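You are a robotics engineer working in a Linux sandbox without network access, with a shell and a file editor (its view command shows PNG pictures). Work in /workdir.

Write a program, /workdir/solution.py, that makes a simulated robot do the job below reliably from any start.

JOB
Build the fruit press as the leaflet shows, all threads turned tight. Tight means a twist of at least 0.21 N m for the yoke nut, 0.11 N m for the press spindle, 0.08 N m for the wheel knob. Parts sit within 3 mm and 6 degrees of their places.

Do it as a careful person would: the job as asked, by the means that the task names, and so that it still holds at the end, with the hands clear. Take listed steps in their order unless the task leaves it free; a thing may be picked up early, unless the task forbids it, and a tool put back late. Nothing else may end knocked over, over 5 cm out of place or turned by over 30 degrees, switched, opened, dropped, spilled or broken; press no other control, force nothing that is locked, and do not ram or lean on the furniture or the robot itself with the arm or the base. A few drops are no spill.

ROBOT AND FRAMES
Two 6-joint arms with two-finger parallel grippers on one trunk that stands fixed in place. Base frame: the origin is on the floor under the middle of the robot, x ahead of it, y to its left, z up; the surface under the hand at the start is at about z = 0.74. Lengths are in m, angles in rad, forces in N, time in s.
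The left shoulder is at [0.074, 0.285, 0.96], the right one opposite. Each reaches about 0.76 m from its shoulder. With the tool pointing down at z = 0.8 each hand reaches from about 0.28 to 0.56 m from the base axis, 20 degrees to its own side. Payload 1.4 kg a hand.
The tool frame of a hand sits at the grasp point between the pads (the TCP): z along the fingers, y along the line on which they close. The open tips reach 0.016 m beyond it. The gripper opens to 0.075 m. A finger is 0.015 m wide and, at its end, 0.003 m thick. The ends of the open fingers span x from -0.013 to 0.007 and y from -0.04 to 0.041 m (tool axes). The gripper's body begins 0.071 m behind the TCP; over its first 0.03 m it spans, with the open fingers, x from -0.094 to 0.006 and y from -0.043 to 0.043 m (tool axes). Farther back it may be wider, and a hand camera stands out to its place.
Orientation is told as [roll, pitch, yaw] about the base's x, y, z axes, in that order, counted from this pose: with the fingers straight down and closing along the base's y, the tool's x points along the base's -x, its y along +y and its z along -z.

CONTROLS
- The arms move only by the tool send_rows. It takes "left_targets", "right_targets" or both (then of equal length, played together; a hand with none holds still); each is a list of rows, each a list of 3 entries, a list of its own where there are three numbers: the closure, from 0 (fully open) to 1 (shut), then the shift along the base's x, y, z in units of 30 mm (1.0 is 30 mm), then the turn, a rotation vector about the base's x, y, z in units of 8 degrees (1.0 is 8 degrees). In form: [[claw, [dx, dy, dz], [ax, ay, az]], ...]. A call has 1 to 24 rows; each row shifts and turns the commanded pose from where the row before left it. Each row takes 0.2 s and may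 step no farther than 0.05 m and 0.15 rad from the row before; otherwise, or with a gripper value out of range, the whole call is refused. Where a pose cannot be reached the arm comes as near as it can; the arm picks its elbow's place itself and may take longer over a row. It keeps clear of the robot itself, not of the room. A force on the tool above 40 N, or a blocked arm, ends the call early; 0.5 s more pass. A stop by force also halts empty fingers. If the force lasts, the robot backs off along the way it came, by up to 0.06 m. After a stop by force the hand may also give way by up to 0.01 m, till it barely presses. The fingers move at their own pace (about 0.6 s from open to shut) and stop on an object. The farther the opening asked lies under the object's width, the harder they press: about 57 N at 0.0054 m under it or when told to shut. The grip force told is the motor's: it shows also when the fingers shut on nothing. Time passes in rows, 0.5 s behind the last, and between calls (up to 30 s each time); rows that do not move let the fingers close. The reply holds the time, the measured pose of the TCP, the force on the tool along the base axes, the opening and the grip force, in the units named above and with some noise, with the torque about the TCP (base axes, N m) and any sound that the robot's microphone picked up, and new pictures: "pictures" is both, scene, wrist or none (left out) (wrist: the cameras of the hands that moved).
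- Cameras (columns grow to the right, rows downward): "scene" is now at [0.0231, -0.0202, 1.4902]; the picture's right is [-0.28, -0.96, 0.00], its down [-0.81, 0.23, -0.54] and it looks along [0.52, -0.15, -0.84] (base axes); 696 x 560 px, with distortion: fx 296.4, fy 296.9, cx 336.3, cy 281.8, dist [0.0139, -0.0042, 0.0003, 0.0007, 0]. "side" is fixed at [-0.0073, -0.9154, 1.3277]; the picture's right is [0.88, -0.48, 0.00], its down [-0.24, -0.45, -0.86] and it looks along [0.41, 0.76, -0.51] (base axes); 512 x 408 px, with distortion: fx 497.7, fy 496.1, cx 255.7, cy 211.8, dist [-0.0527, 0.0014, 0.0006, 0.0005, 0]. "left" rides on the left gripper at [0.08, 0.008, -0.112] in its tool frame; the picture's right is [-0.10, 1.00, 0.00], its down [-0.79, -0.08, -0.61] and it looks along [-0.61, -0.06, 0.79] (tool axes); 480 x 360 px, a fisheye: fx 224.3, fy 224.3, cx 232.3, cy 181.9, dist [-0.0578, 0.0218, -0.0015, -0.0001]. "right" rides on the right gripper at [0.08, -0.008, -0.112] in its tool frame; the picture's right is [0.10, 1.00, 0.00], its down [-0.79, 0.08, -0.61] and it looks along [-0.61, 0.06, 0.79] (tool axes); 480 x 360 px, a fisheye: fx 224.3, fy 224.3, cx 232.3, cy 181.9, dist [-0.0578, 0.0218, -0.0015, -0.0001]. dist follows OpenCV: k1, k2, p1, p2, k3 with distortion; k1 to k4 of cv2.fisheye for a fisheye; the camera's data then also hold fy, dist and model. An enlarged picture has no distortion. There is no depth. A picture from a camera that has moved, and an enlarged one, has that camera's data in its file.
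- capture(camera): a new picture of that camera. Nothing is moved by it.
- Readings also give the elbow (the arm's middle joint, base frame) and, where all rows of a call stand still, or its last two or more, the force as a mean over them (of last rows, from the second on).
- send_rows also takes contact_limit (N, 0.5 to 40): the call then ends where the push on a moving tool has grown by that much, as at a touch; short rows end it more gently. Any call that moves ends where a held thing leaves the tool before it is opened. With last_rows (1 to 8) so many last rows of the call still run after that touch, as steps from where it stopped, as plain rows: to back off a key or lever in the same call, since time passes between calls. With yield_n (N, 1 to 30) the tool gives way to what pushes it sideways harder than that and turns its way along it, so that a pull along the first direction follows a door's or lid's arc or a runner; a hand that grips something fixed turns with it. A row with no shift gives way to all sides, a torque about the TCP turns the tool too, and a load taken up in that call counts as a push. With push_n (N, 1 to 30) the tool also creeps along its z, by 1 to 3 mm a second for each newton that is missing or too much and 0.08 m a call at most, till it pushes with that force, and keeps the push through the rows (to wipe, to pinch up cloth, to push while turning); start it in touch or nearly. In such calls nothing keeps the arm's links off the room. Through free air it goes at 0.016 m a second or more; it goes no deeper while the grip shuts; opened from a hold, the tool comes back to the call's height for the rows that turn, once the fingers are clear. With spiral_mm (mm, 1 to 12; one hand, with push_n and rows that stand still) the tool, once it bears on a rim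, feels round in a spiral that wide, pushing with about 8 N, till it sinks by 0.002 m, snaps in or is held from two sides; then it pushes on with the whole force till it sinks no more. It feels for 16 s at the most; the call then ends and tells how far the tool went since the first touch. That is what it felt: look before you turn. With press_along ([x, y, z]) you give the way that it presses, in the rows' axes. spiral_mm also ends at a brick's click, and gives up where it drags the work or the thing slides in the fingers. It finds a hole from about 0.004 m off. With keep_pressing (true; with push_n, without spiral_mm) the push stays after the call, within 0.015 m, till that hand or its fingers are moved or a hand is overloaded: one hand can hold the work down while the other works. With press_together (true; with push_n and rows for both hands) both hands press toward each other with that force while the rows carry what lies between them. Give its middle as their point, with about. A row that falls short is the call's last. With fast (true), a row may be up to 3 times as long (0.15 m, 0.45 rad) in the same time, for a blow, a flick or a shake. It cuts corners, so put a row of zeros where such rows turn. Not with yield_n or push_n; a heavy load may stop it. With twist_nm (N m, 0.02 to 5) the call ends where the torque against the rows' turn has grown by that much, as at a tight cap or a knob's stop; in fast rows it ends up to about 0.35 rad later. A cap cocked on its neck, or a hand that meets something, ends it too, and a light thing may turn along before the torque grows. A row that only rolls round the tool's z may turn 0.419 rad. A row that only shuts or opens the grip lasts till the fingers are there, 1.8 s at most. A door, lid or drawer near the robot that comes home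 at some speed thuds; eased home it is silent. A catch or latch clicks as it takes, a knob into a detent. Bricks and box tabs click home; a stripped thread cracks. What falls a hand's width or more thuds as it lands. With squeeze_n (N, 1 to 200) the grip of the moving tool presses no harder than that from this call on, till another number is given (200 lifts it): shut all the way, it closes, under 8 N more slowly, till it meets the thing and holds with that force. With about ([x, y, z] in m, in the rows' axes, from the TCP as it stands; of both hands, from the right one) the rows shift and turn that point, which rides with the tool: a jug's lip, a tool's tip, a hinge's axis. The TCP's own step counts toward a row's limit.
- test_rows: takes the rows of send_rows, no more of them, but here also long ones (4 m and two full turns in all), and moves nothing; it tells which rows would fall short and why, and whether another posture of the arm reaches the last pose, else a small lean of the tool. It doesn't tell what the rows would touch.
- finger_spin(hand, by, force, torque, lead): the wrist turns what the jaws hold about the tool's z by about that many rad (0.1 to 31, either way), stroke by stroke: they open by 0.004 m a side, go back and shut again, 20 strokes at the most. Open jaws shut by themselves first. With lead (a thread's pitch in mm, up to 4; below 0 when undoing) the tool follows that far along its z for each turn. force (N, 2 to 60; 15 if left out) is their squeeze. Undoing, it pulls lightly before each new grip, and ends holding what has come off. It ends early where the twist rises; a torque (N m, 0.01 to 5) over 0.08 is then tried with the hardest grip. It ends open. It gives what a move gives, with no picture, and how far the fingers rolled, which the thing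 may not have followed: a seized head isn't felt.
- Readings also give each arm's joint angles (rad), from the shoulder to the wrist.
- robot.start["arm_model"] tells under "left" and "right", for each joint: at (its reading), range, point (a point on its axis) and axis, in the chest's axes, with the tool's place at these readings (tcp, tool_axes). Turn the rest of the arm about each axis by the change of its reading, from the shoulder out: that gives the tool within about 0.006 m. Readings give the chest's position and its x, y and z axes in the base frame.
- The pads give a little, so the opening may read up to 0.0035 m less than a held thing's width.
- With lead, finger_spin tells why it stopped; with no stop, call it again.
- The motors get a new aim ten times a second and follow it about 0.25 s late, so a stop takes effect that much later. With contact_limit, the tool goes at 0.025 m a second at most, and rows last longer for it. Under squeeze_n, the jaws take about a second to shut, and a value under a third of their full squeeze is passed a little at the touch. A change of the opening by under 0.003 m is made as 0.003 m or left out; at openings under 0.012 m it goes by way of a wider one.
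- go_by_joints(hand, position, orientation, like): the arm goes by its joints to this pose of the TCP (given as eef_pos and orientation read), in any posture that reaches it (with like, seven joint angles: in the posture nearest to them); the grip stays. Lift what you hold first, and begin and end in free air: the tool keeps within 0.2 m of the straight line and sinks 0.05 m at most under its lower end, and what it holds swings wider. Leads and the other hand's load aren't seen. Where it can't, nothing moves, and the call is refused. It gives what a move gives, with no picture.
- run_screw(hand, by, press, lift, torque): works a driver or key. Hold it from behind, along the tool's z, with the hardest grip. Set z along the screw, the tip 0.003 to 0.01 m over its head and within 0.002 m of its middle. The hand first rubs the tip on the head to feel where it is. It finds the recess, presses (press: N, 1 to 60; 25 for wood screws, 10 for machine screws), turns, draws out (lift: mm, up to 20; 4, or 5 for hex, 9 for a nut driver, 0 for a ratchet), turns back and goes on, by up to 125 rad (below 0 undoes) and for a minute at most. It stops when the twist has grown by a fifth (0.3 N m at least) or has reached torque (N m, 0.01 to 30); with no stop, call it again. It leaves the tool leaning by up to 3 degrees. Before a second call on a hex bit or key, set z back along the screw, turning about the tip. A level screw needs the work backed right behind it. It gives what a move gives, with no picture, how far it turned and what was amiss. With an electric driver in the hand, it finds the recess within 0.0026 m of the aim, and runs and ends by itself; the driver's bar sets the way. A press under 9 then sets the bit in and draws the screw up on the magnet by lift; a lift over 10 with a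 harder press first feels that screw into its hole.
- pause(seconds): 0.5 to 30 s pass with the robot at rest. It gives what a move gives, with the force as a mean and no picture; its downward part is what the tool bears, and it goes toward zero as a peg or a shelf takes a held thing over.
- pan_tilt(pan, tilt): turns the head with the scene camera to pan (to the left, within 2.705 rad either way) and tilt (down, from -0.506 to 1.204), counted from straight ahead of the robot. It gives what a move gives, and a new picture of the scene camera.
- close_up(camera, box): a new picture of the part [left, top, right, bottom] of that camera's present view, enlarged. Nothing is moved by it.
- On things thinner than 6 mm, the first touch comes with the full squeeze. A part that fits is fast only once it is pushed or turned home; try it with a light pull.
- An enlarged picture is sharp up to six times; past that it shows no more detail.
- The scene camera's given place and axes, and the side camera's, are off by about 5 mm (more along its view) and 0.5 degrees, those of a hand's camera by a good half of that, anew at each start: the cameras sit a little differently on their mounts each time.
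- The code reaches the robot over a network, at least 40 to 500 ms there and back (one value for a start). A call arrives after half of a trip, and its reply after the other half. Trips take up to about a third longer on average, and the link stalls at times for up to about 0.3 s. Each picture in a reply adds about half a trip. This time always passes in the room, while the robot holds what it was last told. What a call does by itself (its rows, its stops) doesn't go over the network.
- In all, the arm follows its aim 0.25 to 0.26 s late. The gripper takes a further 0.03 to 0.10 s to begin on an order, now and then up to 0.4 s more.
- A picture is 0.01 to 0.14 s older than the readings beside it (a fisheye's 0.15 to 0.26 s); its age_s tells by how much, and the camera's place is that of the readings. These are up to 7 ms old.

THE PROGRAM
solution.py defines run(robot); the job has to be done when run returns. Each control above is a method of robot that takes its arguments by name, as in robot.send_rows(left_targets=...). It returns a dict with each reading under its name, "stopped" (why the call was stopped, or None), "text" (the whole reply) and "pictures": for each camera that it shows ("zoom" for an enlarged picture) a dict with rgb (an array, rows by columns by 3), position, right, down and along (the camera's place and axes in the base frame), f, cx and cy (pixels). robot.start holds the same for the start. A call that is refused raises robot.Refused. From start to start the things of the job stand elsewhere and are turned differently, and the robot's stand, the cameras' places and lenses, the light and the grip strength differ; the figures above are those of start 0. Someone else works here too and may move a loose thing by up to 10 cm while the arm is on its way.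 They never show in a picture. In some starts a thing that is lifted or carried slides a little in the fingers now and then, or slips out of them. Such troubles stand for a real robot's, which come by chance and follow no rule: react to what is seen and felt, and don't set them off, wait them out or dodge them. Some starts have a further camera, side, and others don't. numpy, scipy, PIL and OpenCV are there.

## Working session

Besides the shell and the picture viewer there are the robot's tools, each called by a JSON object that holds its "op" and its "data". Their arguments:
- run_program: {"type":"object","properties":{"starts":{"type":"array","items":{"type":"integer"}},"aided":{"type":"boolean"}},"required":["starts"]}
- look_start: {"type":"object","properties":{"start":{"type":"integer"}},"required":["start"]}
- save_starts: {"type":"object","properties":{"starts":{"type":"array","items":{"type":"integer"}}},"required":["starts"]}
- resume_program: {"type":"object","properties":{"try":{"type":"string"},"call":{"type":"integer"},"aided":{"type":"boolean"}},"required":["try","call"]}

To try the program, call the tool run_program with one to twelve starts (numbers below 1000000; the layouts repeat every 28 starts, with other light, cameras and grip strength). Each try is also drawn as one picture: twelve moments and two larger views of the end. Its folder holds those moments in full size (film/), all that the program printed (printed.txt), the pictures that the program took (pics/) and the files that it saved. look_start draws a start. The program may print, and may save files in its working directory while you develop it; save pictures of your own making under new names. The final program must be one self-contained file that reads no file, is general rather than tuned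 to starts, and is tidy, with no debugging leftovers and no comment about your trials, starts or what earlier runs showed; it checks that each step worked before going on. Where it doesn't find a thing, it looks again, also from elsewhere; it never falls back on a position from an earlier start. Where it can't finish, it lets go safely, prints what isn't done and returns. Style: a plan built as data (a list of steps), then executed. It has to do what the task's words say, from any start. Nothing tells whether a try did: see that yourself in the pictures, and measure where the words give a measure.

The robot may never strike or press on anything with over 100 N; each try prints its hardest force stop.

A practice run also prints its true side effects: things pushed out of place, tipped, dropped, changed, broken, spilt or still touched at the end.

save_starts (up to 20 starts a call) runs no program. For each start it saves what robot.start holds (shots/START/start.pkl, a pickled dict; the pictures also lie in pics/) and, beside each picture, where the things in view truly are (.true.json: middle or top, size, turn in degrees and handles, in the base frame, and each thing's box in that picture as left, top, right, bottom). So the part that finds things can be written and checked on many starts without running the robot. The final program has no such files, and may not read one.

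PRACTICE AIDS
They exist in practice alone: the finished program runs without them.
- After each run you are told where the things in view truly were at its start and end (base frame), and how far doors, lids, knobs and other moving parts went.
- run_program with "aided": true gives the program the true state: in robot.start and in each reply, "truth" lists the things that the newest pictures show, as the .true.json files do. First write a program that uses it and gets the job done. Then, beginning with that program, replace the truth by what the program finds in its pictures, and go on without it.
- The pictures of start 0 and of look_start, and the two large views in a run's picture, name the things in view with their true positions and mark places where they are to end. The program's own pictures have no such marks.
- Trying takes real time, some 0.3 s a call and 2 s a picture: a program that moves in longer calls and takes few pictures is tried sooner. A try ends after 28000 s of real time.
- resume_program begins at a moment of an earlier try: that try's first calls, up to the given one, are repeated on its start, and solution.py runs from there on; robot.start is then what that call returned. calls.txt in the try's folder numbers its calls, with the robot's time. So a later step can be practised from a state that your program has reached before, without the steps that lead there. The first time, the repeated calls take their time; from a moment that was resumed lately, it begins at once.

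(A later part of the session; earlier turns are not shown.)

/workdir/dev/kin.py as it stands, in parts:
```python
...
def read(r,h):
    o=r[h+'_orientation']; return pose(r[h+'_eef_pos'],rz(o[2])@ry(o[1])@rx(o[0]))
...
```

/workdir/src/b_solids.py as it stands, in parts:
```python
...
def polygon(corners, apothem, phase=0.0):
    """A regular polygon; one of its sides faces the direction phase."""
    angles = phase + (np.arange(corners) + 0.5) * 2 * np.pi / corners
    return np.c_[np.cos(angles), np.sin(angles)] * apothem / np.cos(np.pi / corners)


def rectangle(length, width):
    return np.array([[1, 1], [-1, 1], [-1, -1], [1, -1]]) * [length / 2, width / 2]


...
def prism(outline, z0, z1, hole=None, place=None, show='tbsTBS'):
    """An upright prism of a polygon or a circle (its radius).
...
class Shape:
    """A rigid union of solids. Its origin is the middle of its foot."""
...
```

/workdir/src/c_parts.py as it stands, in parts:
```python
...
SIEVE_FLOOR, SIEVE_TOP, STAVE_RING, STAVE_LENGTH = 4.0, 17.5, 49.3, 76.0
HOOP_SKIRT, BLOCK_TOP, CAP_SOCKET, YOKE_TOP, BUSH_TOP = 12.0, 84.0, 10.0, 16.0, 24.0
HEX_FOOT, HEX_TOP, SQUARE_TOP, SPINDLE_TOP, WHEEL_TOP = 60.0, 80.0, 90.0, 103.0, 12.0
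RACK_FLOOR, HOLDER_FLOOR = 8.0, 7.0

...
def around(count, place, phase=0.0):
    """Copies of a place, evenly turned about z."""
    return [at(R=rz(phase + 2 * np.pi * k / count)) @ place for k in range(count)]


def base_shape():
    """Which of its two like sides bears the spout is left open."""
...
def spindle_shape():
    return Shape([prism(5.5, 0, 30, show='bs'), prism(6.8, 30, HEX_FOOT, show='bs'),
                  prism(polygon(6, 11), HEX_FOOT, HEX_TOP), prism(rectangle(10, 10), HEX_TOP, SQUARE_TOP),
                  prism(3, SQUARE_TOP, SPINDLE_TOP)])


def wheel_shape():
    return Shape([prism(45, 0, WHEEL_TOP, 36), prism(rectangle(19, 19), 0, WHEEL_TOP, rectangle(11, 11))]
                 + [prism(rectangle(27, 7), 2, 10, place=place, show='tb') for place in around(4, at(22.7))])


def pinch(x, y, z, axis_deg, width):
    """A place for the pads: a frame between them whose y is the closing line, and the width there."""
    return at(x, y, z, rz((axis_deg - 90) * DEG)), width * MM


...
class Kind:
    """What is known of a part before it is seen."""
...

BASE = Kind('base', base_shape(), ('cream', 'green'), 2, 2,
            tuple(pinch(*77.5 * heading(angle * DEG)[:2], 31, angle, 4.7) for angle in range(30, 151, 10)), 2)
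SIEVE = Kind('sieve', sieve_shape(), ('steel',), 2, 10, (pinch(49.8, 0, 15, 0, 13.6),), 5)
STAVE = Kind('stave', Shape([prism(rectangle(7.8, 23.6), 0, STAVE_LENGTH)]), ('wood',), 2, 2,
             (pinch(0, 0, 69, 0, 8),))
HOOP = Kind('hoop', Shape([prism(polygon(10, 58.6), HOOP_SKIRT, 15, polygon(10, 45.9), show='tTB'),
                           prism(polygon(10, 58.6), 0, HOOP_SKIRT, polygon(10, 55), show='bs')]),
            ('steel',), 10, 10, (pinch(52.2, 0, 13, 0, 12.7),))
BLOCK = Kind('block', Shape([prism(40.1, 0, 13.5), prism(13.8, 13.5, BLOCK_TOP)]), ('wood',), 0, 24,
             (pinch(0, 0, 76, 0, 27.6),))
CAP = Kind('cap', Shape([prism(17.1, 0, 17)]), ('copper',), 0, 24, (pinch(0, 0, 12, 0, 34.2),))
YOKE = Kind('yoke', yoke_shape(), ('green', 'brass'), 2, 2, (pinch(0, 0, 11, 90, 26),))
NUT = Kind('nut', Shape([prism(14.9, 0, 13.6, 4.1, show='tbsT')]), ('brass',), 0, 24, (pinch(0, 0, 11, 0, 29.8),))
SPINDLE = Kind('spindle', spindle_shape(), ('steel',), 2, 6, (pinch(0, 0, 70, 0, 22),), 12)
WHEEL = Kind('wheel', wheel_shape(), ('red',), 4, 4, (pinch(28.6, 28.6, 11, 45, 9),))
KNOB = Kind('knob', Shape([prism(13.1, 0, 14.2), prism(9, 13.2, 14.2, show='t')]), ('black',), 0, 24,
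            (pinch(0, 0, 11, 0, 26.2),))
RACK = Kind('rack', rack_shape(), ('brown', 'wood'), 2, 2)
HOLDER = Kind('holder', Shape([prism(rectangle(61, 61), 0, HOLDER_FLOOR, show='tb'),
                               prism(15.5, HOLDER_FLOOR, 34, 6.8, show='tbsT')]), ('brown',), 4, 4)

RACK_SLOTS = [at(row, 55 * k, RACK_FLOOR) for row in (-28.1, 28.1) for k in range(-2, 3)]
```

```bash
cd /workdir; cat src/f_world.py src/g_head.py
```

```text
# ---------------------------------------------------------------- what is where

def doubt(shift_mm, turn_deg):
    return np.r_[np.broadcast_to(shift_mm, 3) * MM, np.broadcast_to(turn_deg, 3) * DEG]


LEAST_DOUBT = doubt(0.25, 0.15)
ON_TABLE = doubt((2.5, 2.5, 0), (0, 0, 2))
SEATED = doubt((1.5, 1.5, 2), (2, 2, 2))
ROBOT_BODY = Shape([prism(rectangle(200, 840), 880, 920, place=at(60), show='')]
                   + [prism(45, 920, 1000, place=at(60, side), show='') for side in (-300, 300)])


@dataclass(eq=False)
class Thing:
    name: str
    kind: Kind
    support: 'Thing' = None     # what it rests on; None for the table
    local: np.ndarray = None    # its pose there; None while it is held or not found
    doubt: np.ndarray = None    # how far that may be off
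    match: float = 0.0          # how well it fitted the last picture
    seen: int = 0               # and with how many edge points

    @property
    def pose(self):
        return self.support.pose @ self.local if self.support else self.local

    @property
    def stack(self):
        """From what lies on the table up to the thing itself."""
        return (self.support.stack if self.support else []) + [self]

    @property
    def located(self):
        return all(thing.local is not None for thing in self.stack)

    @property
    def middle(self):
        return apply(self.pose, self.kind.shape.centre)

    def put(self, T, support, doubts):
        self.support, self.local, self.doubt = support, inv(support.pose) @ T if support else T, doubts.copy()

    def freedom(self, doubts=None):
        doubts = (self.doubt if doubts is None else doubts).copy()
        upright = tilt_of(self.pose) < 20 * DEG
        if upright and not self.kind.looks:
            doubts[5] = 0
        return Freedom(self.pose if upright else pose(self.middle), np.diag(doubts)[:, doubts > 0])


class Terrain:
    """The height of whatever stands on and around the table, as seen from straight above."""
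    CORNER, CELLS, UNIT = np.array([-0.2, -0.95]), (1200, 1800), 0.25 * MM

    def __init__(self, floor, placed):
        self.heights, self.widened = floor.copy(), {}
        for shape, T in placed:
            for solid in shape.solids:
                corners = (apply(T, solid.skin)[:, :2] - self.CORNER) / MM
                low = np.maximum(corners.min(0).astype(int) - 1, 0)
                high = np.minimum(corners.max(0).astype(int) + 3, self.CELLS)
                x, y = np.meshgrid(*(self.CORNER[k] + np.arange(low[k], high[k]) * MM for k in (0, 1)), indexing='ij')
                patch = self.heights[low[0]:high[0], low[1]:high[1]]
                patch[:] = np.maximum(patch, (solid.heights(T, x, y) - TABLE_Z) / self.UNIT)

    def above(self, points, margin):
        """How far the points lie above the highest thing within the margin (mm) around them."""
        cell = 1 if margin <= 8 else 3 if margin <= 20 else 6
        if margin not in self.widened:
            coarse = cv2.dilate(self.heights, np.ones((cell, cell)))[::cell, ::cell]
            across = 2 * int(round(margin / cell)) + 1
            self.widened[margin] = cv2.dilate(coarse, cv2.getStructuringElement(cv2.MORPH_ELLIPSE, (across, across)))
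        heights = self.widened[margin]
        index = np.clip((points[..., :2] - self.CORNER) / (cell * MM) + 0.5, 0, np.array(heights.shape) - 1).astype(int)
        return points[..., 2] - TABLE_Z - heights[index[..., 0], index[..., 1]] * self.UNIT

    def clear(self, points, margin, below=None):
        return self.above(points, margin).min() > (margin if below is None else below) * MM


class World:
    """The things of the job, and the room around them."""

    def __init__(self):
        self.base, self.rack, self.holder = Thing('press base', BASE), Thing('rack', RACK), Thing('holder', HOLDER)
        self.staves = [Thing(f'stave {k + 1}', STAVE, self.rack, slot, doubt((0.5, 2, 0), (0.5, 1, 1)))
                       for k, slot in enumerate(RACK_SLOTS)]
        self.spindle = Thing('spindle', SPINDLE, self.holder, at(z=HOLDER_FLOOR), doubt((0.7, 0.7, 0.5), (2, 2, 5)))
        self.sieve, self.hoop, self.block = Thing('sieve', SIEVE), Thing('hoop', HOOP), Thing('press block', BLOCK)
        self.cap, self.yoke, self.wheel = Thing('thrust cap', CAP), Thing('yoke', YOKE), Thing('hand wheel', WHEEL)
        self.nuts, self.knob = [Thing('first nut', NUT), Thing('second nut', NUT)], Thing('knob', KNOB)
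        self.things = [self.base, self.rack, self.sieve, self.hoop, self.block, self.yoke, self.holder, self.wheel,
                       self.cap, *self.nuts, self.knob, self.spindle, *self.staves]
        self.floor = np.zeros(Terrain.CELLS, np.int16)
        self.table = self.spare = None

    def located(self, but=()):
        return [thing for thing in self.things if thing.located and not set(thing.stack) & set(but)]

    def terrain(self, but=(), more=(), walls=True):
        return Terrain(self.floor * walls, [(thing.kind.shape, thing.pose) for thing in self.located(but)] + list(more))

    def read_room(self, view):
        """Finds the table; what stands behind its last visible part counts as a wall."""
        cell = 5
        x, y = np.meshgrid(*(Terrain.CORNER[k] + np.arange(2, Terrain.CELLS[k], cell) * MM for k in (0, 1)),
                           indexing='ij')
        points, eye = np.c_[x.ravel(), y.ravel(), np.full(x.size, TABLE_Z + MM)], view.pose[:3, 3]
        pixels, palette = view.project(points), Palette(view)
        shows = ((palette.mask(['table']) > 0.25) & (palette.light > -0.9)).astype(np.uint8)
        columns, rows = np.clip(pixels, 0, view.size - 1).round().astype(int).T
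        bare = cv2.morphologyEx(shows, cv2.MORPH_OPEN, np.ones((3, 3)))[rows, columns] & view.inside(pixels)
        bare &= ~hidden(points, eye, [Item(ROBOT_BODY, np.eye(4))]) & (points[:, 0] > 0.1)
        covered = hidden(points, eye, [Item(thing.kind.shape, thing.pose) for thing in self.located()])
        covered = cv2.dilate(covered.reshape(x.shape).astype(np.uint8), np.ones((5, 5)))
        labels = cv2.connectedComponents(cv2.morphologyEx(bare.reshape(x.shape) | covered, cv2.MORPH_OPEN,
                                                          np.ones((5, 5))), connectivity=4)[1].ravel()
        table = labels == np.bincount(labels[labels > 0]).argmax()
        away = norm(points[:, :2] - eye[:2], axis=1)
        sector = np.degrees(np.arctan2(points[:, 1] - eye[1], points[:, 0] - eye[0])).round().astype(int) % 360
        farthest = np.zeros(360)
        np.maximum.at(farthest, sector[table], away[table])
        beyond = (away > farthest[sector] + 0.005) & (farthest[sector] > 0)
        walls = np.kron(beyond.reshape(x.shape), np.ones((cell, cell))) * 0.6 / Terrain.UNIT
        self.floor = Terrain(walls.astype(np.int16), [(ROBOT_BODY, np.eye(4))]).heights
        self.table = points[table] - UP * MM
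        if self.located():
            planes = ConvexHull(np.vstack([apply(thing.pose, thing.kind.shape.skin[::5])[:, :2]
                                           for thing in self.located()])).equations
            table &= (points[:, :2] @ planes[:, :2].T + planes[:, 2]).max(1) < 0.015
            self.spare = cv2.distanceTransform(table.reshape(x.shape).astype(np.uint8), cv2.DIST_L2, 5) * cell * MM

    def room_around(self, points):
        """How much safe table there is around the points."""
        index = np.clip((points[..., :2] - Terrain.CORNER) / (5 * MM), 0, np.array(self.spare.shape) - 1).astype(int)
        return self.spare[index[..., 0], index[..., 1]]

    def in_view(self, view, but=()):
        def shows(thing):
            toward = thing.middle - view.pose[:3, 3]
            return (toward @ view.pose[:3, 2] > -thing.kind.shape.radius
                    and view.inside(view.project(apply(thing.pose, thing.kind.shape.skin[::7]))).any())
        return [thing for thing in self.located(but) if shows(thing)]

    def screens(self, view, but=()):
        return [Item(thing.kind.shape, thing.pose) for thing in self.in_view(view, but)] + [Item(ROBOT_BODY, np.eye(4))]

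    def fit(self, view, camera, screens=()):
        """Fits the camera and the things in view to a picture, and takes over what fitted well."""
        things, screens = self.in_view(view), [*screens, Item(ROBOT_BODY, np.eye(4))]
        for thing in self.things:
            thing.seen, thing.match = 0, 0.0
        if not things:
            return None
        rough = Fit(view, [Item(thing.kind.shape, thing.pose) for thing in things], camera, screens).search()
        free = {below: below.freedom() for thing in things for below in thing.stack}
        items = {thing: Item(thing.kind.shape, thing.pose, tuple(free[below] for below in thing.stack))
                 for thing in things}
        fit = Fit(view, list(items.values()), camera, screens)
        fit.amounts[fit.columns[camera]] = rough.amounts
        fit.refine((6, 3.5, 2))
        moves = {}
        for thing, item in items.items():
            thing.seen, thing.match = item.seen, item.match
            if item.seen >= 12 and item.match > 0.4:
                moves[thing] = inv(thing.pose) @ fit.moved(free[thing]) @ thing.pose
        for thing, move in moves.items():
            left = np.sqrt(free[thing].spread ** 2 @ np.diag(fit.covariance)[fit.columns[free[thing]]])
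            thing.local = thing.local @ move
            thing.doubt = np.where(left > 0, np.maximum(left, np.minimum(LEAST_DOUBT, thing.doubt)), thing.doubt)
        return fit

    def group(self, thing):
        """The shape and the colours of a thing with all that rests on it."""
        def relative(other):
            return np.eye(4) if other is thing else relative(other.support) @ other.local
        members = [other for other in self.things if thing in other.stack
                   and all(link.local is not None for link in other.stack[len(thing.stack):])]
        if len(members) == 1:
            return thing.kind.shape, thing.kind.colours, thing.kind.looks
        return (Shape([solid.moved(relative(other)) for other in members for solid in other.kind.shape.solids]),
                {colour for other in members for colour in other.kind.colours}, 1)

    def best_turn(self, view, shape, T, turns, screens, doubts):
        """Fits a shape at T with each of the turns about its z; gives the best item, with its fitted pose."""
        items = []
        for turn in turns:
            start = T @ at(R=rz(turn))
            item = Item(shape, start, (Freedom(pose(T[:3, 3]), np.diag(doubts)[:, doubts > 0]),))
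            item.pose = Fit(view, [item], None, screens).refine((6, 4, 2.5)).pose_of(item)
            items.append(item)
        return max(items, key=lambda item: item.match)

    def find(self, thing, view, palette, screens=(), fallen=False):
        """Looks for a thing all over the table in a picture; true where it is found."""
        shape, colours, looks = self.group(thing)
        mask, screens = palette.mask(colours), self.screens(view, [thing]) + list(screens)
        terrain, places = self.terrain([thing], walls=False), ground_grid(0.008)
        places = places[terrain.above(places, 6) > -MM]
        doubts, best = doubt((3, 3, 0), (0, 0, 4)), (0.0, None, None)
        for rest in (np.eye(4), *(thing.kind.rests if fallen else ())):
            upright = rest[2, 2] > 0.99
            for T in candidates(view, mask, shape, rest, looks if upright else 1, places):
                item = self.best_turn(view, shape, T, [0], screens, doubts)
                share = colour_share(view, mask, shape, item.pose, rest, screens)
                whole = Fit(view, [Item(shape, item.pose)]).count()
                free = np.mean(terrain.above(apply(item.pose, shape.skin), 0) > -2 * MM)
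                if DEBUG: print(thing.name,item.pose[:2,3],round(item.match,2),round(share,2),item.seen,whole,round(free,2))
                if item.seen > 0.4 * whole and share > 0.3 and free > 0.85 and item.match + 0.4 * share > best[0]:
                    best = (item.match + 0.4 * share, item, upright)
        _, item, upright = best
        if item and upright and thing.kind.twins > 1:
            turns = np.arange(thing.kind.twins) * 2 * np.pi / thing.kind.twins / max(looks, 1)
            item = self.best_turn(view, shape, item.pose, turns, screens, doubts)
        if item is None or item.match < (0.4 if shape.radius > 0.04 else 0.55):
            return False
        thing.put(item.pose, None, ON_TABLE)
        return True


# ---------------------------------------------------------------- the head camera

class Head:
    """Surveys the table. The arms have to be out of the way."""
    TILE = np.array([232, 187])      # px of the whole picture that one enlarged picture covers

    def __init__(self, robot, world):
        self.robot, self.world = robot, world
        self.error, self.doubt = np.eye(4), doubt(5, 0.5)

    def _view(self, picture):
        view = View(picture)
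        view.pose = view.pose @ self.error
        return view

    def whole(self):
        return self._view(self.robot.capture(camera='scene')['pictures']['scene'])

    def enlarged(self, whole, points):
        """An enlarged picture that holds all these points."""
        pixels = whole.project(points)
        low, high = np.maximum(pixels.min(0) - 8, 0), np.minimum(pixels.max(0) + 8, whole.size)
        counts = np.ceil((high - low) / (self.TILE - 4)).astype(int)
        first = np.clip((low + high - counts * (self.TILE - 4)) / 2, 0, None)
        corners = [np.minimum(first + np.array(index) * (self.TILE - 4), whole.size - self.TILE)
                   for index in np.ndindex(*counts)]
        return self._view(stitched([self.robot.close_up(camera='scene', box=np.r_[corner, corner + self.TILE].tolist())
                                    ['pictures']['zoom'] for corner in corners]))

    def align(self, view):
        """Fits the camera and the known things to a picture."""
        camera = Freedom(view.pose, np.diag(self.doubt))
        fit = self.world.fit(view, camera)
        if fit and fit.score > 0:
            aligned = fit.moved(camera) @ view.pose
            self.error, view.pose, self.doubt = self.error @ inv(view.pose) @ aligned, aligned, doubt(2, 0.2)

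    def survey(self):
        """Looks all over the table, for every thing that lies on it."""
        world, whole = self.world, self.whole()
        world.read_room(whole)
        near = np.min([norm(world.table[:, :2] - SHOULDER[hand][:2], axis=1) for hand in HANDS], 0) < 0.76
        view = self.enlarged(whole, world.table[near & (np.abs(world.table[:, 1]) < 0.7)])
        palette = Palette(view)
        for thing in world.things:
            if thing.support is None:
                world.find(thing, view, palette)
        for thing in world.located():
            if thing.support is None:
                thing.doubt = doubt((8, 8, 0), (0, 0, 2))
        self.align(view)
        whole.pose = view.pose
        world.read_room(whole)
```

```bash
cd /workdir; cat src/h_arm.py; cat dev/lib.py dev/s2.py dev/allsurvey.sh dev/truthw.py; cat solution.py
```

```text
# ---------------------------------------------------------------- the hand

PAD = np.array([0.5, 0, -10]) * MM      # the middle of the pads
WIDEST = 75 * MM
FINGER_SECTIONS = ((-16, 4, 2.8), (0, 17, 5), (12, 29, 8), (30, 47, 14), (62, 95, 24))     # z, back edge, thickness
FINGER_OUTLINE = np.array([(35, 0, 28), (25.1, 0, 14), (17.8, 0, 2), (9.2, 0, -8), (4, 0, -13.6), (-7, 0, -13.6),
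                           (-7, 2.7, -13.6), (-7, 3.7, -8), (-7, 5, -1), (-7, 6.2, 6), (-7, 7.7, 14), (-7, 11.9, 24)])


def finger_shape(side):
    return Shape([hull([(x, side * y, z) for z, back, thickness in pair for x in (-7, back) for y in (0, thickness)])
                  for pair in zip(FINGER_SECTIONS, FINGER_SECTIONS[1:])])


FINGERS = {side: finger_shape(side) for side in (-1, 1)}
FINGER_TIPS = {side: Shape(FINGERS[side].solids[:1]).cloud(2.5 * MM) for side in (-1, 1)}
FINGER_BACKS = {side: Shape(FINGERS[side].solids[1:]).cloud(6 * MM) for side in (-1, 1)}
PALM = Shape([prism(rectangle(100, 86), 62, 87, place=at(44), show=''), prism(30, 87, 190, place=at(44), show='')])
PALM_CLOUD = np.vstack([PALM.cloud(9 * MM), Shape([prism(rectangle(34, 44), 108, 140, place=at(-86))]).cloud(7 * MM)])


def hand_clouds(opening):
    """Points on the fingertips, and on the rest of the hand."""
    tips, backs = (np.vstack([cloud[side] + [0, side * opening / 2, 0] for side in cloud])
                   for cloud in (FINGER_TIPS, FINGER_BACKS))
    return tips, np.vstack([backs, PALM_CLOUD])


# ---------------------------------------------------------------- an arm

class Calibration:
    """Where a hand truly is at given motor angles: a Kalman filter on the arm's errors, fed by the hand's camera."""
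    OFFSET, PLAY, SCALE, DRIFT, STAND, TOOL = (slice(6 * k, 6 * k + 6) for k in range(6))
    MIDDLE, PIVOT = np.array([0, 0.3, 1.5, 1.2, 0, 0]), pose((0.45, -0.1, TABLE_Z))
    WANDER = np.array([2, 2.5, 3, 4, 4, 4]) * 1e-3

    def __init__(self, hand):
        self.hand, self.last, self.looks = hand, self.MIDDLE, 0
        self.errors = np.zeros(36)
        self.errors[self.PLAY] = -0.004
        self.covariance = np.diag(np.r_[np.array([1.2, 1.2, 1.5, 2.5, 2.5, 2.5]) * DEG, [0.004] * 6, [0.008] * 6,
                                        self.WANDER, doubt((6, 6, 1.5), (0.1, 0.1, 0.5)), doubt(1, 0.3)] ** 2)

    def _stand(self):
        return self.PIVOT @ offset(self.errors[self.STAND]) @ inv(self.PIVOT)

    def _true(self, joints):
        e = self.errors
        return joints + e[self.OFFSET] + e[self.DRIFT] + e[self.SCALE] * (joints - self.MIDDLE)

    def pose_at(self, joints):
        return self._stand() @ forward(self.hand, self._true(joints)) @ offset(self.errors[self.TOOL])

    def joints_for(self, T):
        true = inverse(self.hand, inv(self._stand()) @ T @ inv(offset(self.errors[self.TOOL])))
        return true - (self._true(true) - true) / (1 + self.errors[self.SCALE])

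    def freedom(self, motors, sides):
        """Readies the filter for a picture; gives how far the hand may be from where it is thought to be."""
        kept = np.ones(36)
        kept[self.DRIFT] = 0.9 * np.exp(-norm(motors - self.last) / 0.6)
        self.errors, self.covariance, self.last = self.errors * kept, self.covariance * np.outer(kept, kept), motors
        self.covariance[self.DRIFT, self.DRIFT] += np.diag(self.WANDER ** 2 * (1 - kept[self.DRIFT] ** 2))
        joints = motors + self.errors[self.PLAY] * sides
        T = self.pose_at(joints)
        J = np.kron(np.eye(2), T[:3, :3].T) @ jacobian(self.hand, self._true(joints))
        self._rates = np.hstack([J, J * sides, J * (joints - self.MIDDLE), J, adjoint(inv(T) @ self.PIVOT), np.eye(6)])
        return Freedom(T, np.linalg.cholesky(self._rates @ self.covariance @ self._rates.T
                                             + np.diag(doubt(0.1, 0.03) ** 2)))

    def learn(self, sides, free, amounts, covariance):
        """Takes in the fit of the freedom that was given out last."""
        gain = self.covariance @ self._rates.T @ inv(free.spread).T
        seen = free.motion(amounts) @ free.pivot
        for _ in range(2):
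            miss = twist_of(inv(self.pose_at(self.last + self.errors[self.PLAY] * sides)) @ seen)
            self.errors = self.errors + gain @ np.linalg.solve(free.spread, miss)
        self.covariance = self.covariance - gain @ (np.eye(6) - covariance) @ gain.T
        self.looks += 1


class Blocked(Failed):
    """A move ended early."""


class Arm:
    """Moves one arm. Friction and play make each joint trail its command on the side it last moved from."""
    FRICTION = np.array([5, 15, 12, 9, 7, 7]) * 1e-3        # rad
    STIFFNESS = np.array([80, 80, 80, 10, 10, 10])          # N m / rad
    BACK_OFF = np.array([6, 8, 8, 10, 10, 10]) * 1e-3       # rad

    def __init__(self, robot, hand):
        self.robot, self.hand, self.calibration = robot, hand, Calibration(hand)
        self.sides, self.closure, self.parked = np.zeros(6), 0.0, False
        self.held = self.hold = self.held_width = None      # the thing in the hand, its pose there, its width
        self.take(robot.start)
        self.aim, self.target = forward(hand, self.motors), self.joints
        self.lens = View(robot.start['pictures'][hand])
        self.mount = inv(self.aim) @ self.lens.pose

    def take(self, reply):
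        roll, pitch, yaw = reply[f'{self.hand}_orientation']
        self.motors = inverse(self.hand, pose(reply[f'{self.hand}_eef_pos'], rz(yaw) @ ry(pitch) @ rx(roll)))
        self.opening = reply[f'{self.hand}_width']
        self.force, self.moment = (np.array(reply[f'{self.hand}_{name}']) for name in ('force', 'moment'))
        return reply

    @property
    def play(self):
        return self.calibration.errors[Calibration.PLAY]

    @property
    def joints(self):
        return self.motors + self.play * self.sides

    @property
    def pose(self):
        return self.calibration.pose_at(self.joints)

    def joints_for(self, T):
        return self.calibration.joints_for(T)

    def _rows(self, command, fast):
        """The rows from the present aim to the pose at these motor angles."""
        goal = forward(self.hand, np.clip(command, JOINT_LOW - [0, 0, 0.1, 0, 0, 0], JOINT_HIGH))
        shift, turn = goal[:3, 3] - self.aim[:3, 3], rlog(goal[:3, :3] @ self.aim[:3, :3].T)
        count = int(max(norm(shift) / 0.0495, norm(turn) / 0.149) / (3 if fast else 1)) + 1
        self.aim = goal
        return [[self.closure, (shift / count / 0.03).tolist(), (turn / count / (8 * DEG)).tolist()]] * count

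    def _command(self, joints, lead=0.0):
        return joints + (self.FRICTION - self.play) * self.sides + lead

    def _send(self, rows, **options):
        for first in range(0, len(rows), 24):
            reply = self.take(self.robot.send_rows(**{f'{self.hand}_targets': rows[first:first + 24]}, **options))
            if reply['stopped']:
                self.resume(1.0)
                raise Blocked(f"the {self.hand} arm {reply['stopped']}")

    def resume(self, share):
        """After a move through free air: takes the place where the arm came to rest as that of its command."""
        self.aim = blend(self.aim, forward(self.hand, self._command(self.joints)), share)
        self.target = self.joints

    def follow(self, path, exact=True, lead=0.0, still=0, **options):
        """Goes through these joint angles. lead is added to the commands, for a force to be borne."""
        rows, self.parked = [], False
        for joints in path:
            sides = np.where((joints - self.target) * self.sides < -0.002, -self.sides, self.sides)
            sides = np.where(sides == 0, np.sign(joints - self.target), sides)
            turned, self.sides = (sides != self.sides).any(), sides
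            if turned and exact:
                rows += self._rows(self._command(self.target, lead), options.get('fast'))
            rows += self._rows(self._command(joints, lead), options.get('fast'))
            self.target = joints
        self._send(rows + [[self.closure, [0, 0, 0], [0, 0, 0]]] * still, **options)

    def straight(self, T, step=0.02):
        """The joint angles along a straight way from the last target to T."""
        start = self.calibration.pose_at(self.target)
        twist = twist_of(inv(start) @ T)
        count = int(max(norm(twist[:3]) / step, norm(twist[3:]) / 0.1)) + 1
        path = self.joints_for(np.array([blend(start, T, (k + 1) / count) for k in range(count)]))
        if joint_room(path).min() < -0.05:
            raise Failed(f'the {self.hand} arm does not reach that far')
        return list(path)

    def run_up(self, T):
        """The last two steps to T, such that each joint arrives the way it will go on when the hand is lowered."""
        joints = self.joints_for(T)
        onward = self.joints_for(raised(T, -0.01)) - joints
        sides = np.where(np.abs(onward) > 0.002, np.sign(onward), [1, 1, 1, -1, -1, 1])
        return [joints - sides * self.BACK_OFF, joints]

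    def settle(self, T, point=PAD, tolerance=1.5 * MM, tries=2):
        """Brings the hand to T, which is near and in free air, till a point of the hand is within the tolerance."""
        for _ in range(tries):
            self.follow(self.straight(T)[:-1] + self.run_up(T), still=1)
            miss = norm(apply(self.pose, point) - apply(T, point))
            self.resume(0.5 if miss < 2 * MM else 0.9)
            if miss < tolerance:
                break
        return miss

    def set_opening(self, opening):
        """Takes effect with the next move."""
        self.closure = float(np.clip(1 - opening / WIDEST, 0, 1))

    def jaws(self, opening):
        self.set_opening(opening)
        self._send([[self.closure, [0, 0, 0], [0, 0, 0]]])

    def screens(self):
        """The hand itself, which hides a part of its camera's view."""
        T = self.pose
        return [Item(PALM, T, rides=True)] + [Item(FINGERS[side], T @ pose((0, side * self.opening / 2, 0)), rides=True)
                                              for side in FINGERS]

    def picture(self, points=None, least=100):
        """A picture of the hand's camera: the whole, or enlarged to hold these points and the least px around."""
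        if points is None:
            view = View(self.take(self.robot.capture(camera=self.hand))['pictures'][self.hand])
        else:
            self.lens.pose = self.pose @ self.mount
            pixels = self.lens.project(points)
            low, high = pixels.min(0) - 8, pixels.max(0) + 8
            half = np.clip((high - low).max() / 2, least / 2, 100)
            middle = np.clip((low + high) / 2, self.lens.centre - (165, 150) + half, self.lens.centre + (165, 150) - half)
            box = np.r_[middle - half, middle + half].tolist()
            view = View(self.take(self.robot.close_up(camera=self.hand, box=box))['pictures']['zoom'])
        view.pose = self.pose @ self.mount
        return view

    def find_fingers(self):
        """Measures how the camera sits on the hand, by the outline of the fingers; true where that worked."""
        self.jaws(0.07)
        view = self.picture(np.array([apply(self.pose, (0, side * 0.04, 0)) for side in FINGERS]), 150)
        outlines = [Item(Shape([wire((FINGER_OUTLINE + [0, self.opening / MM / 2, 0]) * [1, side, 1])]), self.pose)
                    for side in FINGERS]
        camera = freedom(view.pose, (2, 2, 3), 0.2)
        fit = Fit(view, outlines, camera).search()
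        if min(item.match for item in outlines) < 0.55:
            return False
        self.mount = inv(self.pose) @ fit.moved(camera) @ view.pose
        return True
import sys,glob,json,pickle,time,os
for _f in sorted(glob.glob('/workdir/src/*.py')): exec(compile(open(_f).read(),_f,'exec'))
np.set_printoptions(precision=4,suppress=True,linewidth=170)
U=np.r_[[1000]*3,[57.3]*3]
def loadpic(path):
    if path.endswith('.png'): path=path[:-4]
    p=json.load(open(path+'.json')); p['rgb']=cv2.imread(path+'.png')[...,::-1].copy(); return p
def draw(F,k=2,gamma=0.7,im=None):
    if im is None: im=cv2.resize((255*(F.view.rgb[...,::-1]/255.)**gamma).astype('uint8'),None,fx=k,fy=k,interpolation=cv2.INTER_CUBIC)
    if len(getattr(F,'owner',[])):
        px=F.view.project(F._points()[0]); hits=F.hits if len(getattr(F,'hits',[]))==len(px) else np.zeros(len(px))
        for u,h in zip(px,hits):
            cv2.circle(im,tuple(int(v) for v in ((u+.5)*k-.5)*16),12,(0,255,0) if h>.5 else (0,0,255),-1,cv2.LINE_AA,4)
    return im
def truth(s): 
    out={}
    for f in glob.glob(f'/workdir/shots/{s}/pics/*.true.json'):
        t=json.load(open(f)); 
        for x in (t if isinstance(t,list) else t['things']): out[x['name'],tuple(x['centre'])]=x
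    return list(out.values())
DEBUG=os.environ.get('DEBUG')
from lib import *
class Fake:
    def __init__(s,d):
        s.full=loadpic(sorted(glob.glob(d+'/pics/*_scene.png'))[-1]); s.z=[p for p in map(loadpic,sorted(glob.glob(d+'/pics/*zoom.png'))) if p['position'][2]>1.4]; s.i=0; s.boxes=[]
    def capture(s,camera): return {'pictures':{'scene':s.full}}
def survey(d):
    R=Fake(d); w=World(); H=Head(R,w)
    def enl(whole,points): px=whole.project(points); R.boxes=[px.min(0).round(),px.max(0).round()]; H.v=H._view(stitched(R.z)); return H.v
    H.enlarged=enl; fits=[]; f0=w.fit; w.fit=lambda *a,**k:(fits.append(f0(*a,**k)),fits[-1])[1]
    H.survey(); return w,H,fits[-1],R
def topmap(w,k=2):
    T=w.terrain(); im=cv2.applyColorMap(np.clip(np.sqrt(T.heights/800.)*255,0,255).astype('uint8'),cv2.COLORMAP_JET)
    im[(np.kron(w.spare>0,np.ones((5,5)))>0)&(T.heights==0)]=(200,200,200)
    return im[::-1,::-1][::k,::k].copy()
if __name__=='__main__':
  for d in sys.argv[1:]:
    t0=time.time(); w,H,F,R=survey('../runs/'+d); s=int(d.split('start')[1]); errs=[]
    names={'press base':w.base,'sieve base':w.sieve,'top hoop':w.hoop,'press block':w.block,'thrust cap':w.cap,'press yoke':w.yoke}
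    for t in truth(s%28):
        th=names.get(t['name'])
        if th and th.located: errs.append(np.round((th.middle[:2]-t['centre'][:2])*1000).astype(int).tolist())
    print(d,round(time.time()-t0,1),'missing',[t.name for t in w.things if not t.located],'match',' '.join(f'{t.match*100:.0f}' for t in w.things),'yaw',round(np.degrees(yaw_of(w.base.pose))),'err',np.mean(errs,0).round(),np.abs(errs-np.mean(errs,0)).max().round(),R.boxes)
    cv2.imwrite(f'../v/s{s}.png',draw(F,1)); cv2.imwrite(f'../v/m{s}.png',topmap(w,3))
    pickle.dump(({t.name:(t.local,t.doubt) for t in w.things},w.floor,w.spare,H.error),open(f'/tmp/world{s}.pkl','wb'))
export OMP_NUM_THREADS=1 OPENBLAS_NUM_THREADS=1; cd /workdir/dev
python3 s2.py 008_start{0..9} > /tmp/sa.txt 2>&1 & python3 s2.py 008_start{10,11} 011_start{12..19} > /tmp/sb.txt 2>&1; wait; cat /tmp/sa.txt /tmp/sb.txt | sed 's/array//g'
from shapes_p import *
import pickle
PB,OB,_=pickle.load(open('/workdir/dev/ba1.pkl','rb'))
PB['sieve']['dot']=1.5; PB['hoop']['h']=15; PB['hoop']['t']=12
SHP={n:build(n,p) for n,p in PB.items()}
def world_from_truth(tr):
    O={};k=0;st=[]
    for t in tr:
        c=t['centre']; y=np.radians(t['yaw']); n=t['name']
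        if n=='press base': O['base']=('base',flat(c[0],c[1],y+0)@at(0,12.5)) if abs(wrap(y+np.pi/2))<1.5 else None
        if n=='sieve base': O['sieve']=('sieve',flat(c[0],c[1],y))
        if n=='top hoop': O['hoop']=('hoop',flat(c[0],c[1],y))
        if n=='press block': O['block']=('block',flat(c[0],c[1]))
        if n=='thrust cap': O['cap']=('cap',flat(c[0],c[1]))
        if n=='press yoke': O['yoke']=('yoke',flat(c[0],c[1],y))
        if n=='beech stave': O[f'stave{k}']=('stave',flat(c[0],c[1],y,.748)); k+=1; st.append(c); ys=y
    if k==10: O['rack']=('rack',flat(*np.mean(st,0)[:2],ys))
    return O
if __name__=='__main__':
    mv,tr=pickle.load(open('../runs/010_start0/mv.pkl','rb')); O=world_from_truth(tr)
    for n in O: print(n,(O[n][1][:3,3]-OB[n][1][:3,3])*1000,np.degrees(yaw_of(O[n][1])),np.degrees(yaw_of(OB[n][1])))
    for s in PB: print(s,{k:round(float(v),1) for k,v in PB[s].items()})
import sys,pickle
sys.path.insert(0,'/workdir/dev')
import kin
exec(open('/workdir/dev/lib.py').read())
def run(robot):
    D=kin.Dev(robot)
    for c in (0,0.6):
        D.r=robot.send_rows(left_targets=[[c,[0,0,0],[0,0,0]]],right_targets=[[c,[0,0,0],[0,0,0]]])
        for h in HANDS: D.pic(h,[160,130,320,250])
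    T={'left':kin.fk('left',np.array([-0.35,-0.3,0.97,1.37,0,0])),'right':kin.fk('right',np.array([0,-0.3,0.97,1.37,0,0]))}
    rw={h:kin.jrows(h,D.cmd[h],T[h],0) for h in T}; n=max(len(r) for r in rw.values())
    for h in rw: rw[h]=rw[h]+[[0,[0,0,0],[0,0,0]]]*(n-len(rw[h]))
    robot.send_rows(**{h+'_targets':rw[h] for h in rw})
    pickle.dump((D.log,{k:v for k,v in robot.start.items()}),open('log.pkl','wb'))
    w=World(); H=Head(robot,w); H.survey()
    print([t.name for t in w.things if not t.located])
```

View /workdir/start0/pics/000_scene.png

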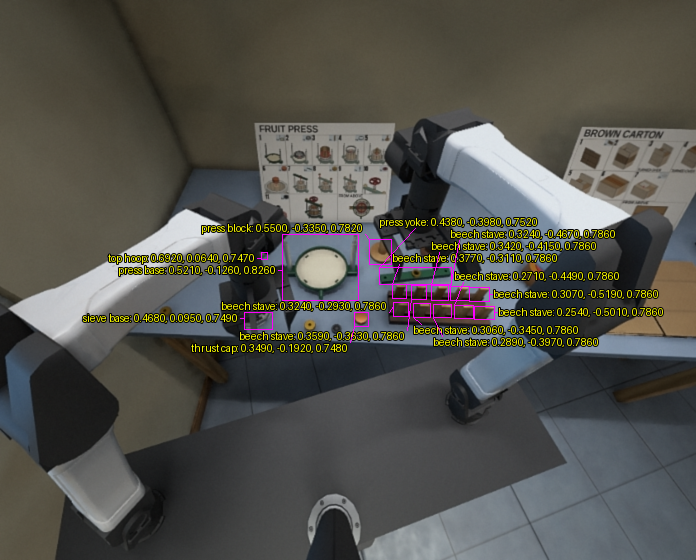

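```bash
cd /workdir; ls v | head -100; ls runs/006_start0 runs/006_start0/pics | head -60; cat dev/kin.py; ls /tmp/world*.pkl | wc -l
```

```text
a.png
b.png
d1.png
d2.png
d3.png
m0.png
m1.png
m10.png
m11.png
m12.png
m13.png
m14.png
m15.png
m16.png
m17.png
m2.png
m3.png
m4.png
m5.png
m6.png
m7.png
m8.png
m9.png
s0.png
s1.png
s10.png
s11.png
s12.png
s13.png
s14.png
s15.png
s16.png
s17.png
s2.png
s3.png
s4.png
s5.png
s6.png
s7.png
s8.png
s9.png
runs/006_start0:
calls.txt
film
film.png
log.pkl
pics
printed.txt
solution.py

runs/006_start0/pics:
000_left.json
000_left.png
000_right.json
000_right.png
000_scene.json
000_scene.png
000_side.json
000_side.png
005_right.json
005_right.png
009_right.json
009_right.png
019_right.json
019_right.png
020_scene.json
020_scene.png
import numpy as np, cv2
from scipy.spatial.transform import Rotation
np.set_printoptions(precision=4,suppress=True,linewidth=170)
def rx(a): c,s=np.cos(a),np.sin(a); return np.array([[1,0,0],[0,c,-s],[0,s,c]])
def ry(a): c,s=np.cos(a),np.sin(a); return np.array([[c,0,s],[0,1,0],[-s,0,c]])
def rz(a): c,s=np.cos(a),np.sin(a); return np.array([[c,-s,0],[s,c,0],[0,0,1]])
def rexp(v): return cv2.Rodrigues(np.asarray(v,float))[0]
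def rlog(R): return Rotation.from_matrix(R).as_rotvec()
def pose(p=(0,0,0),R=None):
    T=np.eye(4); T[:3,3]=p
    if R is not None: T[:3,:3]=R
    return T
inv=np.linalg.inv
def wrap(a,period=2*np.pi): return (a+period/2)%period-period/2
SH={'left':np.array([0.06,0.3,0.96]),'right':np.array([0.06,-0.3,0.96])}
WR=np.array([0.044,0,0.1663])
def myq(h,q):
    s=1 if h=='left' else -1
    return np.array([-s*q[0],q[1],q[3],q[4],s*(q[5]-np.pi/2),s*q[6]])
LO=np.array([-2.58,-1.5359,0.0349,-1.5359,-1.5359,-2.0595]); HI=np.array([2.58,2.0595,3.0543,1.5359,1.5359,2.0595])
def fk(h,q):
    A=rz(q[0]); P=q[1]+q[2]+q[3]-np.pi
    w=np.array([0.02,0,0])+ry(q[1])@[0,0,0.264]+ry(q[1]+q[2]-np.pi/2)@[0.245,0,0.06]+ry(P)@[0,0,-0.074]
    O=A@ry(P)@rx(q[4])@rz(q[5])
    return pose(SH[h]+A@w-O@WR,O)
def ik(h,T):
    O=T[:3,:3]; w=T[:3,3]+O@WR-SH[h]
    a=np.arctan2(w[1],w[0]); M=rz(-a)@O
    P=np.arctan2(M[0,2],M[2,2]); s=-np.arcsin(M[1,2]); r=np.arctan2(M[1,0],M[1,1])
    x=np.hypot(w[0],w[1])-0.02+0.074*np.sin(P); z=w[2]+0.074*np.cos(P)
    L1,L2,b=0.264,np.hypot(0.245,0.06),np.arctan2(0.245,0.06)
    c=(x*x+z*z-L1*L1-L2*L2)/(2*L1*L2)
    if abs(c)>1: return None
    e=np.arccos(c); p1=np.arctan2(x,z)-np.arctan2(L2*np.sin(e),L1+L2*c); p2=e-b+np.pi/2
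    return np.array([a,p1,p2,P+np.pi-p1-p2,s,r])
def margin(h,T):
    q=ik(h,T)
    if q is None: return -1
    return min((q-LO).min(),(HI-q).min())
def read(r,h):
    o=r[h+'_orientation']; return pose(r[h+'_eef_pos'],rz(o[2])@ry(o[1])@rx(o[0]))
def rows(T0,T1,claw,step=0.04,turn=0.13):
    d=T1[:3,3]-T0[:3,3]; w=rlog(T1[:3,:3]@T0[:3,:3].T)
    n=int(max(1,np.ceil(np.linalg.norm(d)/step),np.ceil(np.linalg.norm(w)/turn)))
    return [[claw,(d/n/0.03).tolist(),(w/n/np.radians(8)).tolist()]]*n
def jrows(h,T0,T1,claw):
    q0,q1=ik(h,T0),ik(h,T1)
    n=1
    while True:
        Ts=[fk(h,q0+(q1-q0)*k/n) for k in range(n+1)]
        out=sum([rows(a,b,claw,0.048,0.145) for a,b in zip(Ts,Ts[1:])],[])
        if len(out)==n: return out
        n+=1
class Dev:
    def __init__(s,robot):
        s.robot=robot; s.r=robot.start; s.cmd={h:read(s.r,h) for h in SH}; s.claw={h:0 for h in SH}; s.log=[]; s.n=0
    def send(s,h,rw,**k):
        for i in range(0,len(rw),24):
            s.r=s.robot.send_rows(**{h+'_targets':rw[i:i+24]},**k); s.n+=1
            if s.r['stopped']: print('STOP',s.r['stopped']); break
        extra=[l for l in s.r['text'].split('\n') if not l.startswith(('left_','right_','time','chest','head')) and 'joints allow' not in l]
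        if extra: print('   TEXT',extra)
        return s.r
    def go(s,h,T,joint=True,step=0.04,**k):
        m=margin(h,T)
        if m<0: print('unreachable',h,T[:3,3],ik(h,T)); return None
        s.send(h,jrows(h,s.cmd[h],T,s.claw[h]) if joint else rows(s.cmd[h],T,s.claw[h],step),**k); s.cmd[h]=T.copy()
        if s.r['stopped']: s.cmd[h]=read(s.r,h)
        return s.r
    def grip(s,h,c,**k):
        s.claw[h]=c; return s.send(h,[[c,[0,0,0],[0,0,0]]],**k)
    def show(s,h,tag=''):
        r=s.r; T=read(r,h); C=s.cmd[h]
        print(tag,s.n,r['time'],h,T[:3,3],'lag',((T[:3,3]-C[:3,3])*1000).round(1),np.degrees(rlog(T[:3,:3]@C[:3,:3].T)).round(1),'F',r[h+'_force'],'M',r[h+'_moment'],'w',r[h+'_width'],r[h+'_grip_force'])
    def pic(s,cam,box=None,tag=''):
        p=s.robot.close_up(camera=cam,box=[float(b) for b in box])['pictures']['zoom'] if box is not None else s.robot.capture(camera=cam)['pictures'][cam]
        s.n+=1
        s.log.append(dict(n=s.n,cam=cam,tag=tag,pic=p,r={k:v for k,v in s.r.items() if k not in('pictures','text','arm_model')},cmd={h:s.cmd[h].copy() for h in SH}))
        return p
    def save(s):
        import pickle; pickle.dump(s.log,open('log.pkl','wb'))
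18
```

```bash
cd /workdir; python3 - <<'E'
import re
p='src/c_parts.py'; s=open(p).read()
s=s.replace("""HOOP_SKIRT, BLOCK_TOP, CAP_SOCKET, YOKE_TOP, BUSH_TOP = 12.0, 84.0, 10.0, 16.0, 24.0
HEX_FOOT, HEX_TOP, SQUARE_TOP, SPINDLE_TOP, WHEEL_TOP = 60.0, 80.0, 90.0, 103.0, 12.0
RACK_FLOOR, HOLDER_FLOOR = 8.0, 7.0""","""HOOP_SKIRT, BLOCK_TOP, CAP_SOCKET, YOKE_TOP, BUSH_TOP = 12.0, 84.0, 10.0, 16.0, 24.0
THREAD_FOOT, HEX_FOOT, HEX_TOP, SQUARE_TOP, SPINDLE_TOP, WHEEL_TOP = 33.5, 64.2, 82.5, 94.8, 108.0, 12.1
RACK_FLOOR, HOLDER_FLOOR = 8.0, 7.5""")
s=s.replace("""    return Shape([prism(5.5, 0, 30, show='bs'), prism(6.8, 30, HEX_FOOT, show='bs'),
                  prism(polygon(6, 11), HEX_FOOT, HEX_TOP), prism(rectangle(10, 10), HEX_TOP, SQUARE_TOP),
                  prism(3, SQUARE_TOP, SPINDLE_TOP)])""","""    return Shape([prism(5.8, 0, THREAD_FOOT, show='bs'), prism(6.9, THREAD_FOOT, HEX_FOOT, show='s'),
                  prism(polygon(6, 10.8), HEX_FOOT, HEX_TOP), prism(rectangle(9, 9), HEX_TOP, SQUARE_TOP),
                  prism(2.4, SQUARE_TOP, SPINDLE_TOP)])""")
s=s.replace("""    return Shape([prism(45, 0, WHEEL_TOP, 36), prism(rectangle(19, 19), 0, WHEEL_TOP, rectangle(11, 11))]
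                 + [prism(rectangle(27, 7), 2, 10, place=place, show='tb') for place in around(4, at(22.7))])""","""    return Shape([prism(45.8, 0, WHEEL_TOP, 36.1), prism(rectangle(20, 20), 0, 13, rectangle(10.2, 10.2))]
                 + [prism(rectangle(26.5, 7.2), 2.9, 9.5, place=place, show='tb') for place in around(4, at(23.2))])""")
s=s.replace("""Shape([prism(polygon(10, 58.6), HOOP_SKIRT, 15, polygon(10, 45.9), show='tTB'),
                           prism(polygon(10, 58.6), 0, HOOP_SKIRT, polygon(10, 55), show='bs')])""","""Shape([prism(polygon(10, 58.4), HOOP_SKIRT, 14.9, polygon(10, 45.6), show='tTB'),
                           prism(polygon(10, 58.4), 0, HOOP_SKIRT, polygon(10, 55), show='bs')])""")
s=s.replace("""Shape([prism(rectangle(61, 61), 0, HOLDER_FLOOR, show='tb'),
                               prism(15.5, HOLDER_FLOOR, 34, 6.8, show='tbsT')])""","""Shape([prism(rectangle(59.2, 59.2), 0, HOLDER_FLOOR, show='tb'),
                               prism(15.7, HOLDER_FLOOR, 33.4, 6.4, show='tbsT')])""")
s=s.replace("BASE = Kind('base', base_shape(), ('cream', 'green'), 2, 2,","BASE = Kind('base', base_shape(), ('cream', 'green', 'steel'), 2, 2,")
s=s.replace("(pinch(0, 0, 69, 0, 8),))","(pinch(0, 0, 70, 0, 8),))")
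s=s.replace("(pinch(0, 0, 70, 0, 22),), 12)","(pinch(0, 0, 75, 0, 21.6),), 12)")
s=s.replace("(pinch(28.6, 28.6, 11, 45, 9),))","(pinch(29, 29, 11, 45, 9.7),))")
s=s.replace("RACK_SLOTS =","""LEAST_MATCH = {BASE: 0.6, RACK: 0.55, SIEVE: 0.5, HOOP: 0.6, BLOCK: 0.7, YOKE: 0.7, HOLDER: 0.5, WHEEL: 0.55, CAP: 0.78,
               NUT: 0.62, KNOB: 0.72, STAVE: 0.7, SPINDLE: 0.6}      # share of edges that have to be in a picture
RACK_SLOTS =""")
open(p,'w').write(s)
p='src/f_world.py'; s=open(p).read()
s=s.replace("item.match < (0.4 if shape.radius > 0.04 else 0.55)","item.match < LEAST_MATCH[thing.kind]")
open(p,'w').write(s)
E
time bash dev/allsurvey.sh
```

```text
008_start0 7.9 missing [] match 85 90 65 86 92 92 87 81 92 85 72 86 62 71 77 80 70 76 73 75 72 76 74 yaw 75 err [4. 6.] 10.0 [([120., 195.]), ([579., 361.])]
008_start1 7.9 missing ['thrust cap'] match 85 90 68 82 93 94 89 79 0 71 67 85 61 77 80 78 78 86 77 91 85 70 57 yaw 81 err [-11.   6.] 11.0 [([126., 179.]), ([557., 383.])]
Traceback (most recent call last):
  File "/workdir/dev/s2.py", line 22, in <module>
    print(d,round(time.time()-t0,1),'missing',[t.name for t in w.things if not t.located],'match',' '.join(f'{t.match*100:.0f}' for t in w.things),'yaw',round(np.degrees(yaw_of(w.base.pose))),'err',np.mean(errs,0).round(),np.abs(errs-np.mean(errs,0)).max().round(),R.boxes)
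                                                                                                                                                                          ~~~~~~^^^^^^^^^^^^^
  File "/workdir/src/a_geometry.py", line 100, in yaw_of
    return np.arctan2(T[1, 0] - T[0, 1], T[0, 0] + T[1, 1])
                      ~^^^^^^
TypeError: 'NoneType' object is not subscriptable
008_start10 7.8 missing [] match 86 93 60 84 90 93 91 80 84 76 70 84 67 82 85 82 81 77 79 81 79 81 75 yaw 71 err [-1. -6.] 11.0 [([ 83., 176.]), ([614., 383.])]
008_start11 7.5 missing [] match 87 92 65 85 91 89 87 79 93 77 73 84 73 71 75 74 74 76 76 76 75 72 80 yaw 89 err [5. 6.] 11.0 [([ 87., 191.]), ([586., 345.])]
011_start12 10.9 missing ['hand wheel'] match 85 93 68 82 89 89 90 0 91 80 73 84 62 78 66 65 59 66 76 71 70 69 77 yaw 130 err [-3. -0.] 8.0 [([123., 152.]), ([691., 483.])]
011_start13 9.9 missing [] match 86 92 65 87 92 92 88 79 89 83 74 81 68 86 82 83 82 87 82 87 83 83 81 yaw 72 err [2. 4.] 10.0 [([ 76., 189.]), ([650., 390.])]
011_start14 7.9 missing [] match 84 91 65 86 93 93 89 78 90 71 65 86 67 79 76 85 78 64 62 64 59 63 66 yaw 71 err [-7.  3.] 10.0 [([134., 227.]), ([546., 387.])]
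011_start15 9.4 missing [] match 85 92 65 83 93 92 89 79 86 78 71 84 66 76 79 78 77 82 68 78 78 81 81 yaw 71 err [  4. -13.] 10.0 [([ 73., 173.]), ([635., 392.])]
011_start16 8.6 missing [] match 87 93 63 85 93 91 85 83 89 79 76 83 73 79 72 69 64 78 80 80 81 75 73 yaw 72 err [-4. -0.] 11.0 [([137., 241.]), ([608., 414.])]
011_start17 9.5 missing [] match 85 93 65 81 92 93 91 81 84 72 72 84 64 84 85 82 79 85 82 82 79 79 81 yaw 71 err [ 4. -7.] 11.0 [([ 82., 175.]), ([610., 370.])]
011_start18 8.8 missing [] match 85 92 64 77 90 91 90 81 88 71 72 85 61 76 70 74 75 70 72 69 54 61 63 yaw 76 err [8. 6.] 10.0 [([ 93., 179.]), ([606., 367.])]
Traceback (most recent call last):
  File "/workdir/dev/s2.py", line 22, in <module>
    print(d,round(time.time()-t0,1),'missing',[t.name for t in w.things if not t.located],'match',' '.join(f'{t.match*100:.0f}' for t in w.things),'yaw',round(np.degrees(yaw_of(w.base.pose))),'err',np.mean(errs,0).round(),np.abs(errs-np.mean(errs,0)).max().round(),R.boxes)
                                                                                                                                                                          ~~~~~~^^^^^^^^^^^^^
  File "/workdir/src/a_geometry.py", line 100, in yaw_of
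    return np.arctan2(T[1, 0] - T[0, 1], T[0, 0] + T[1, 1])
                      ~^^^^^^
TypeError: 'NoneType' object is not subscriptable
real	1m31.788s
user	1m49.274s
sys	0m2.989s
```

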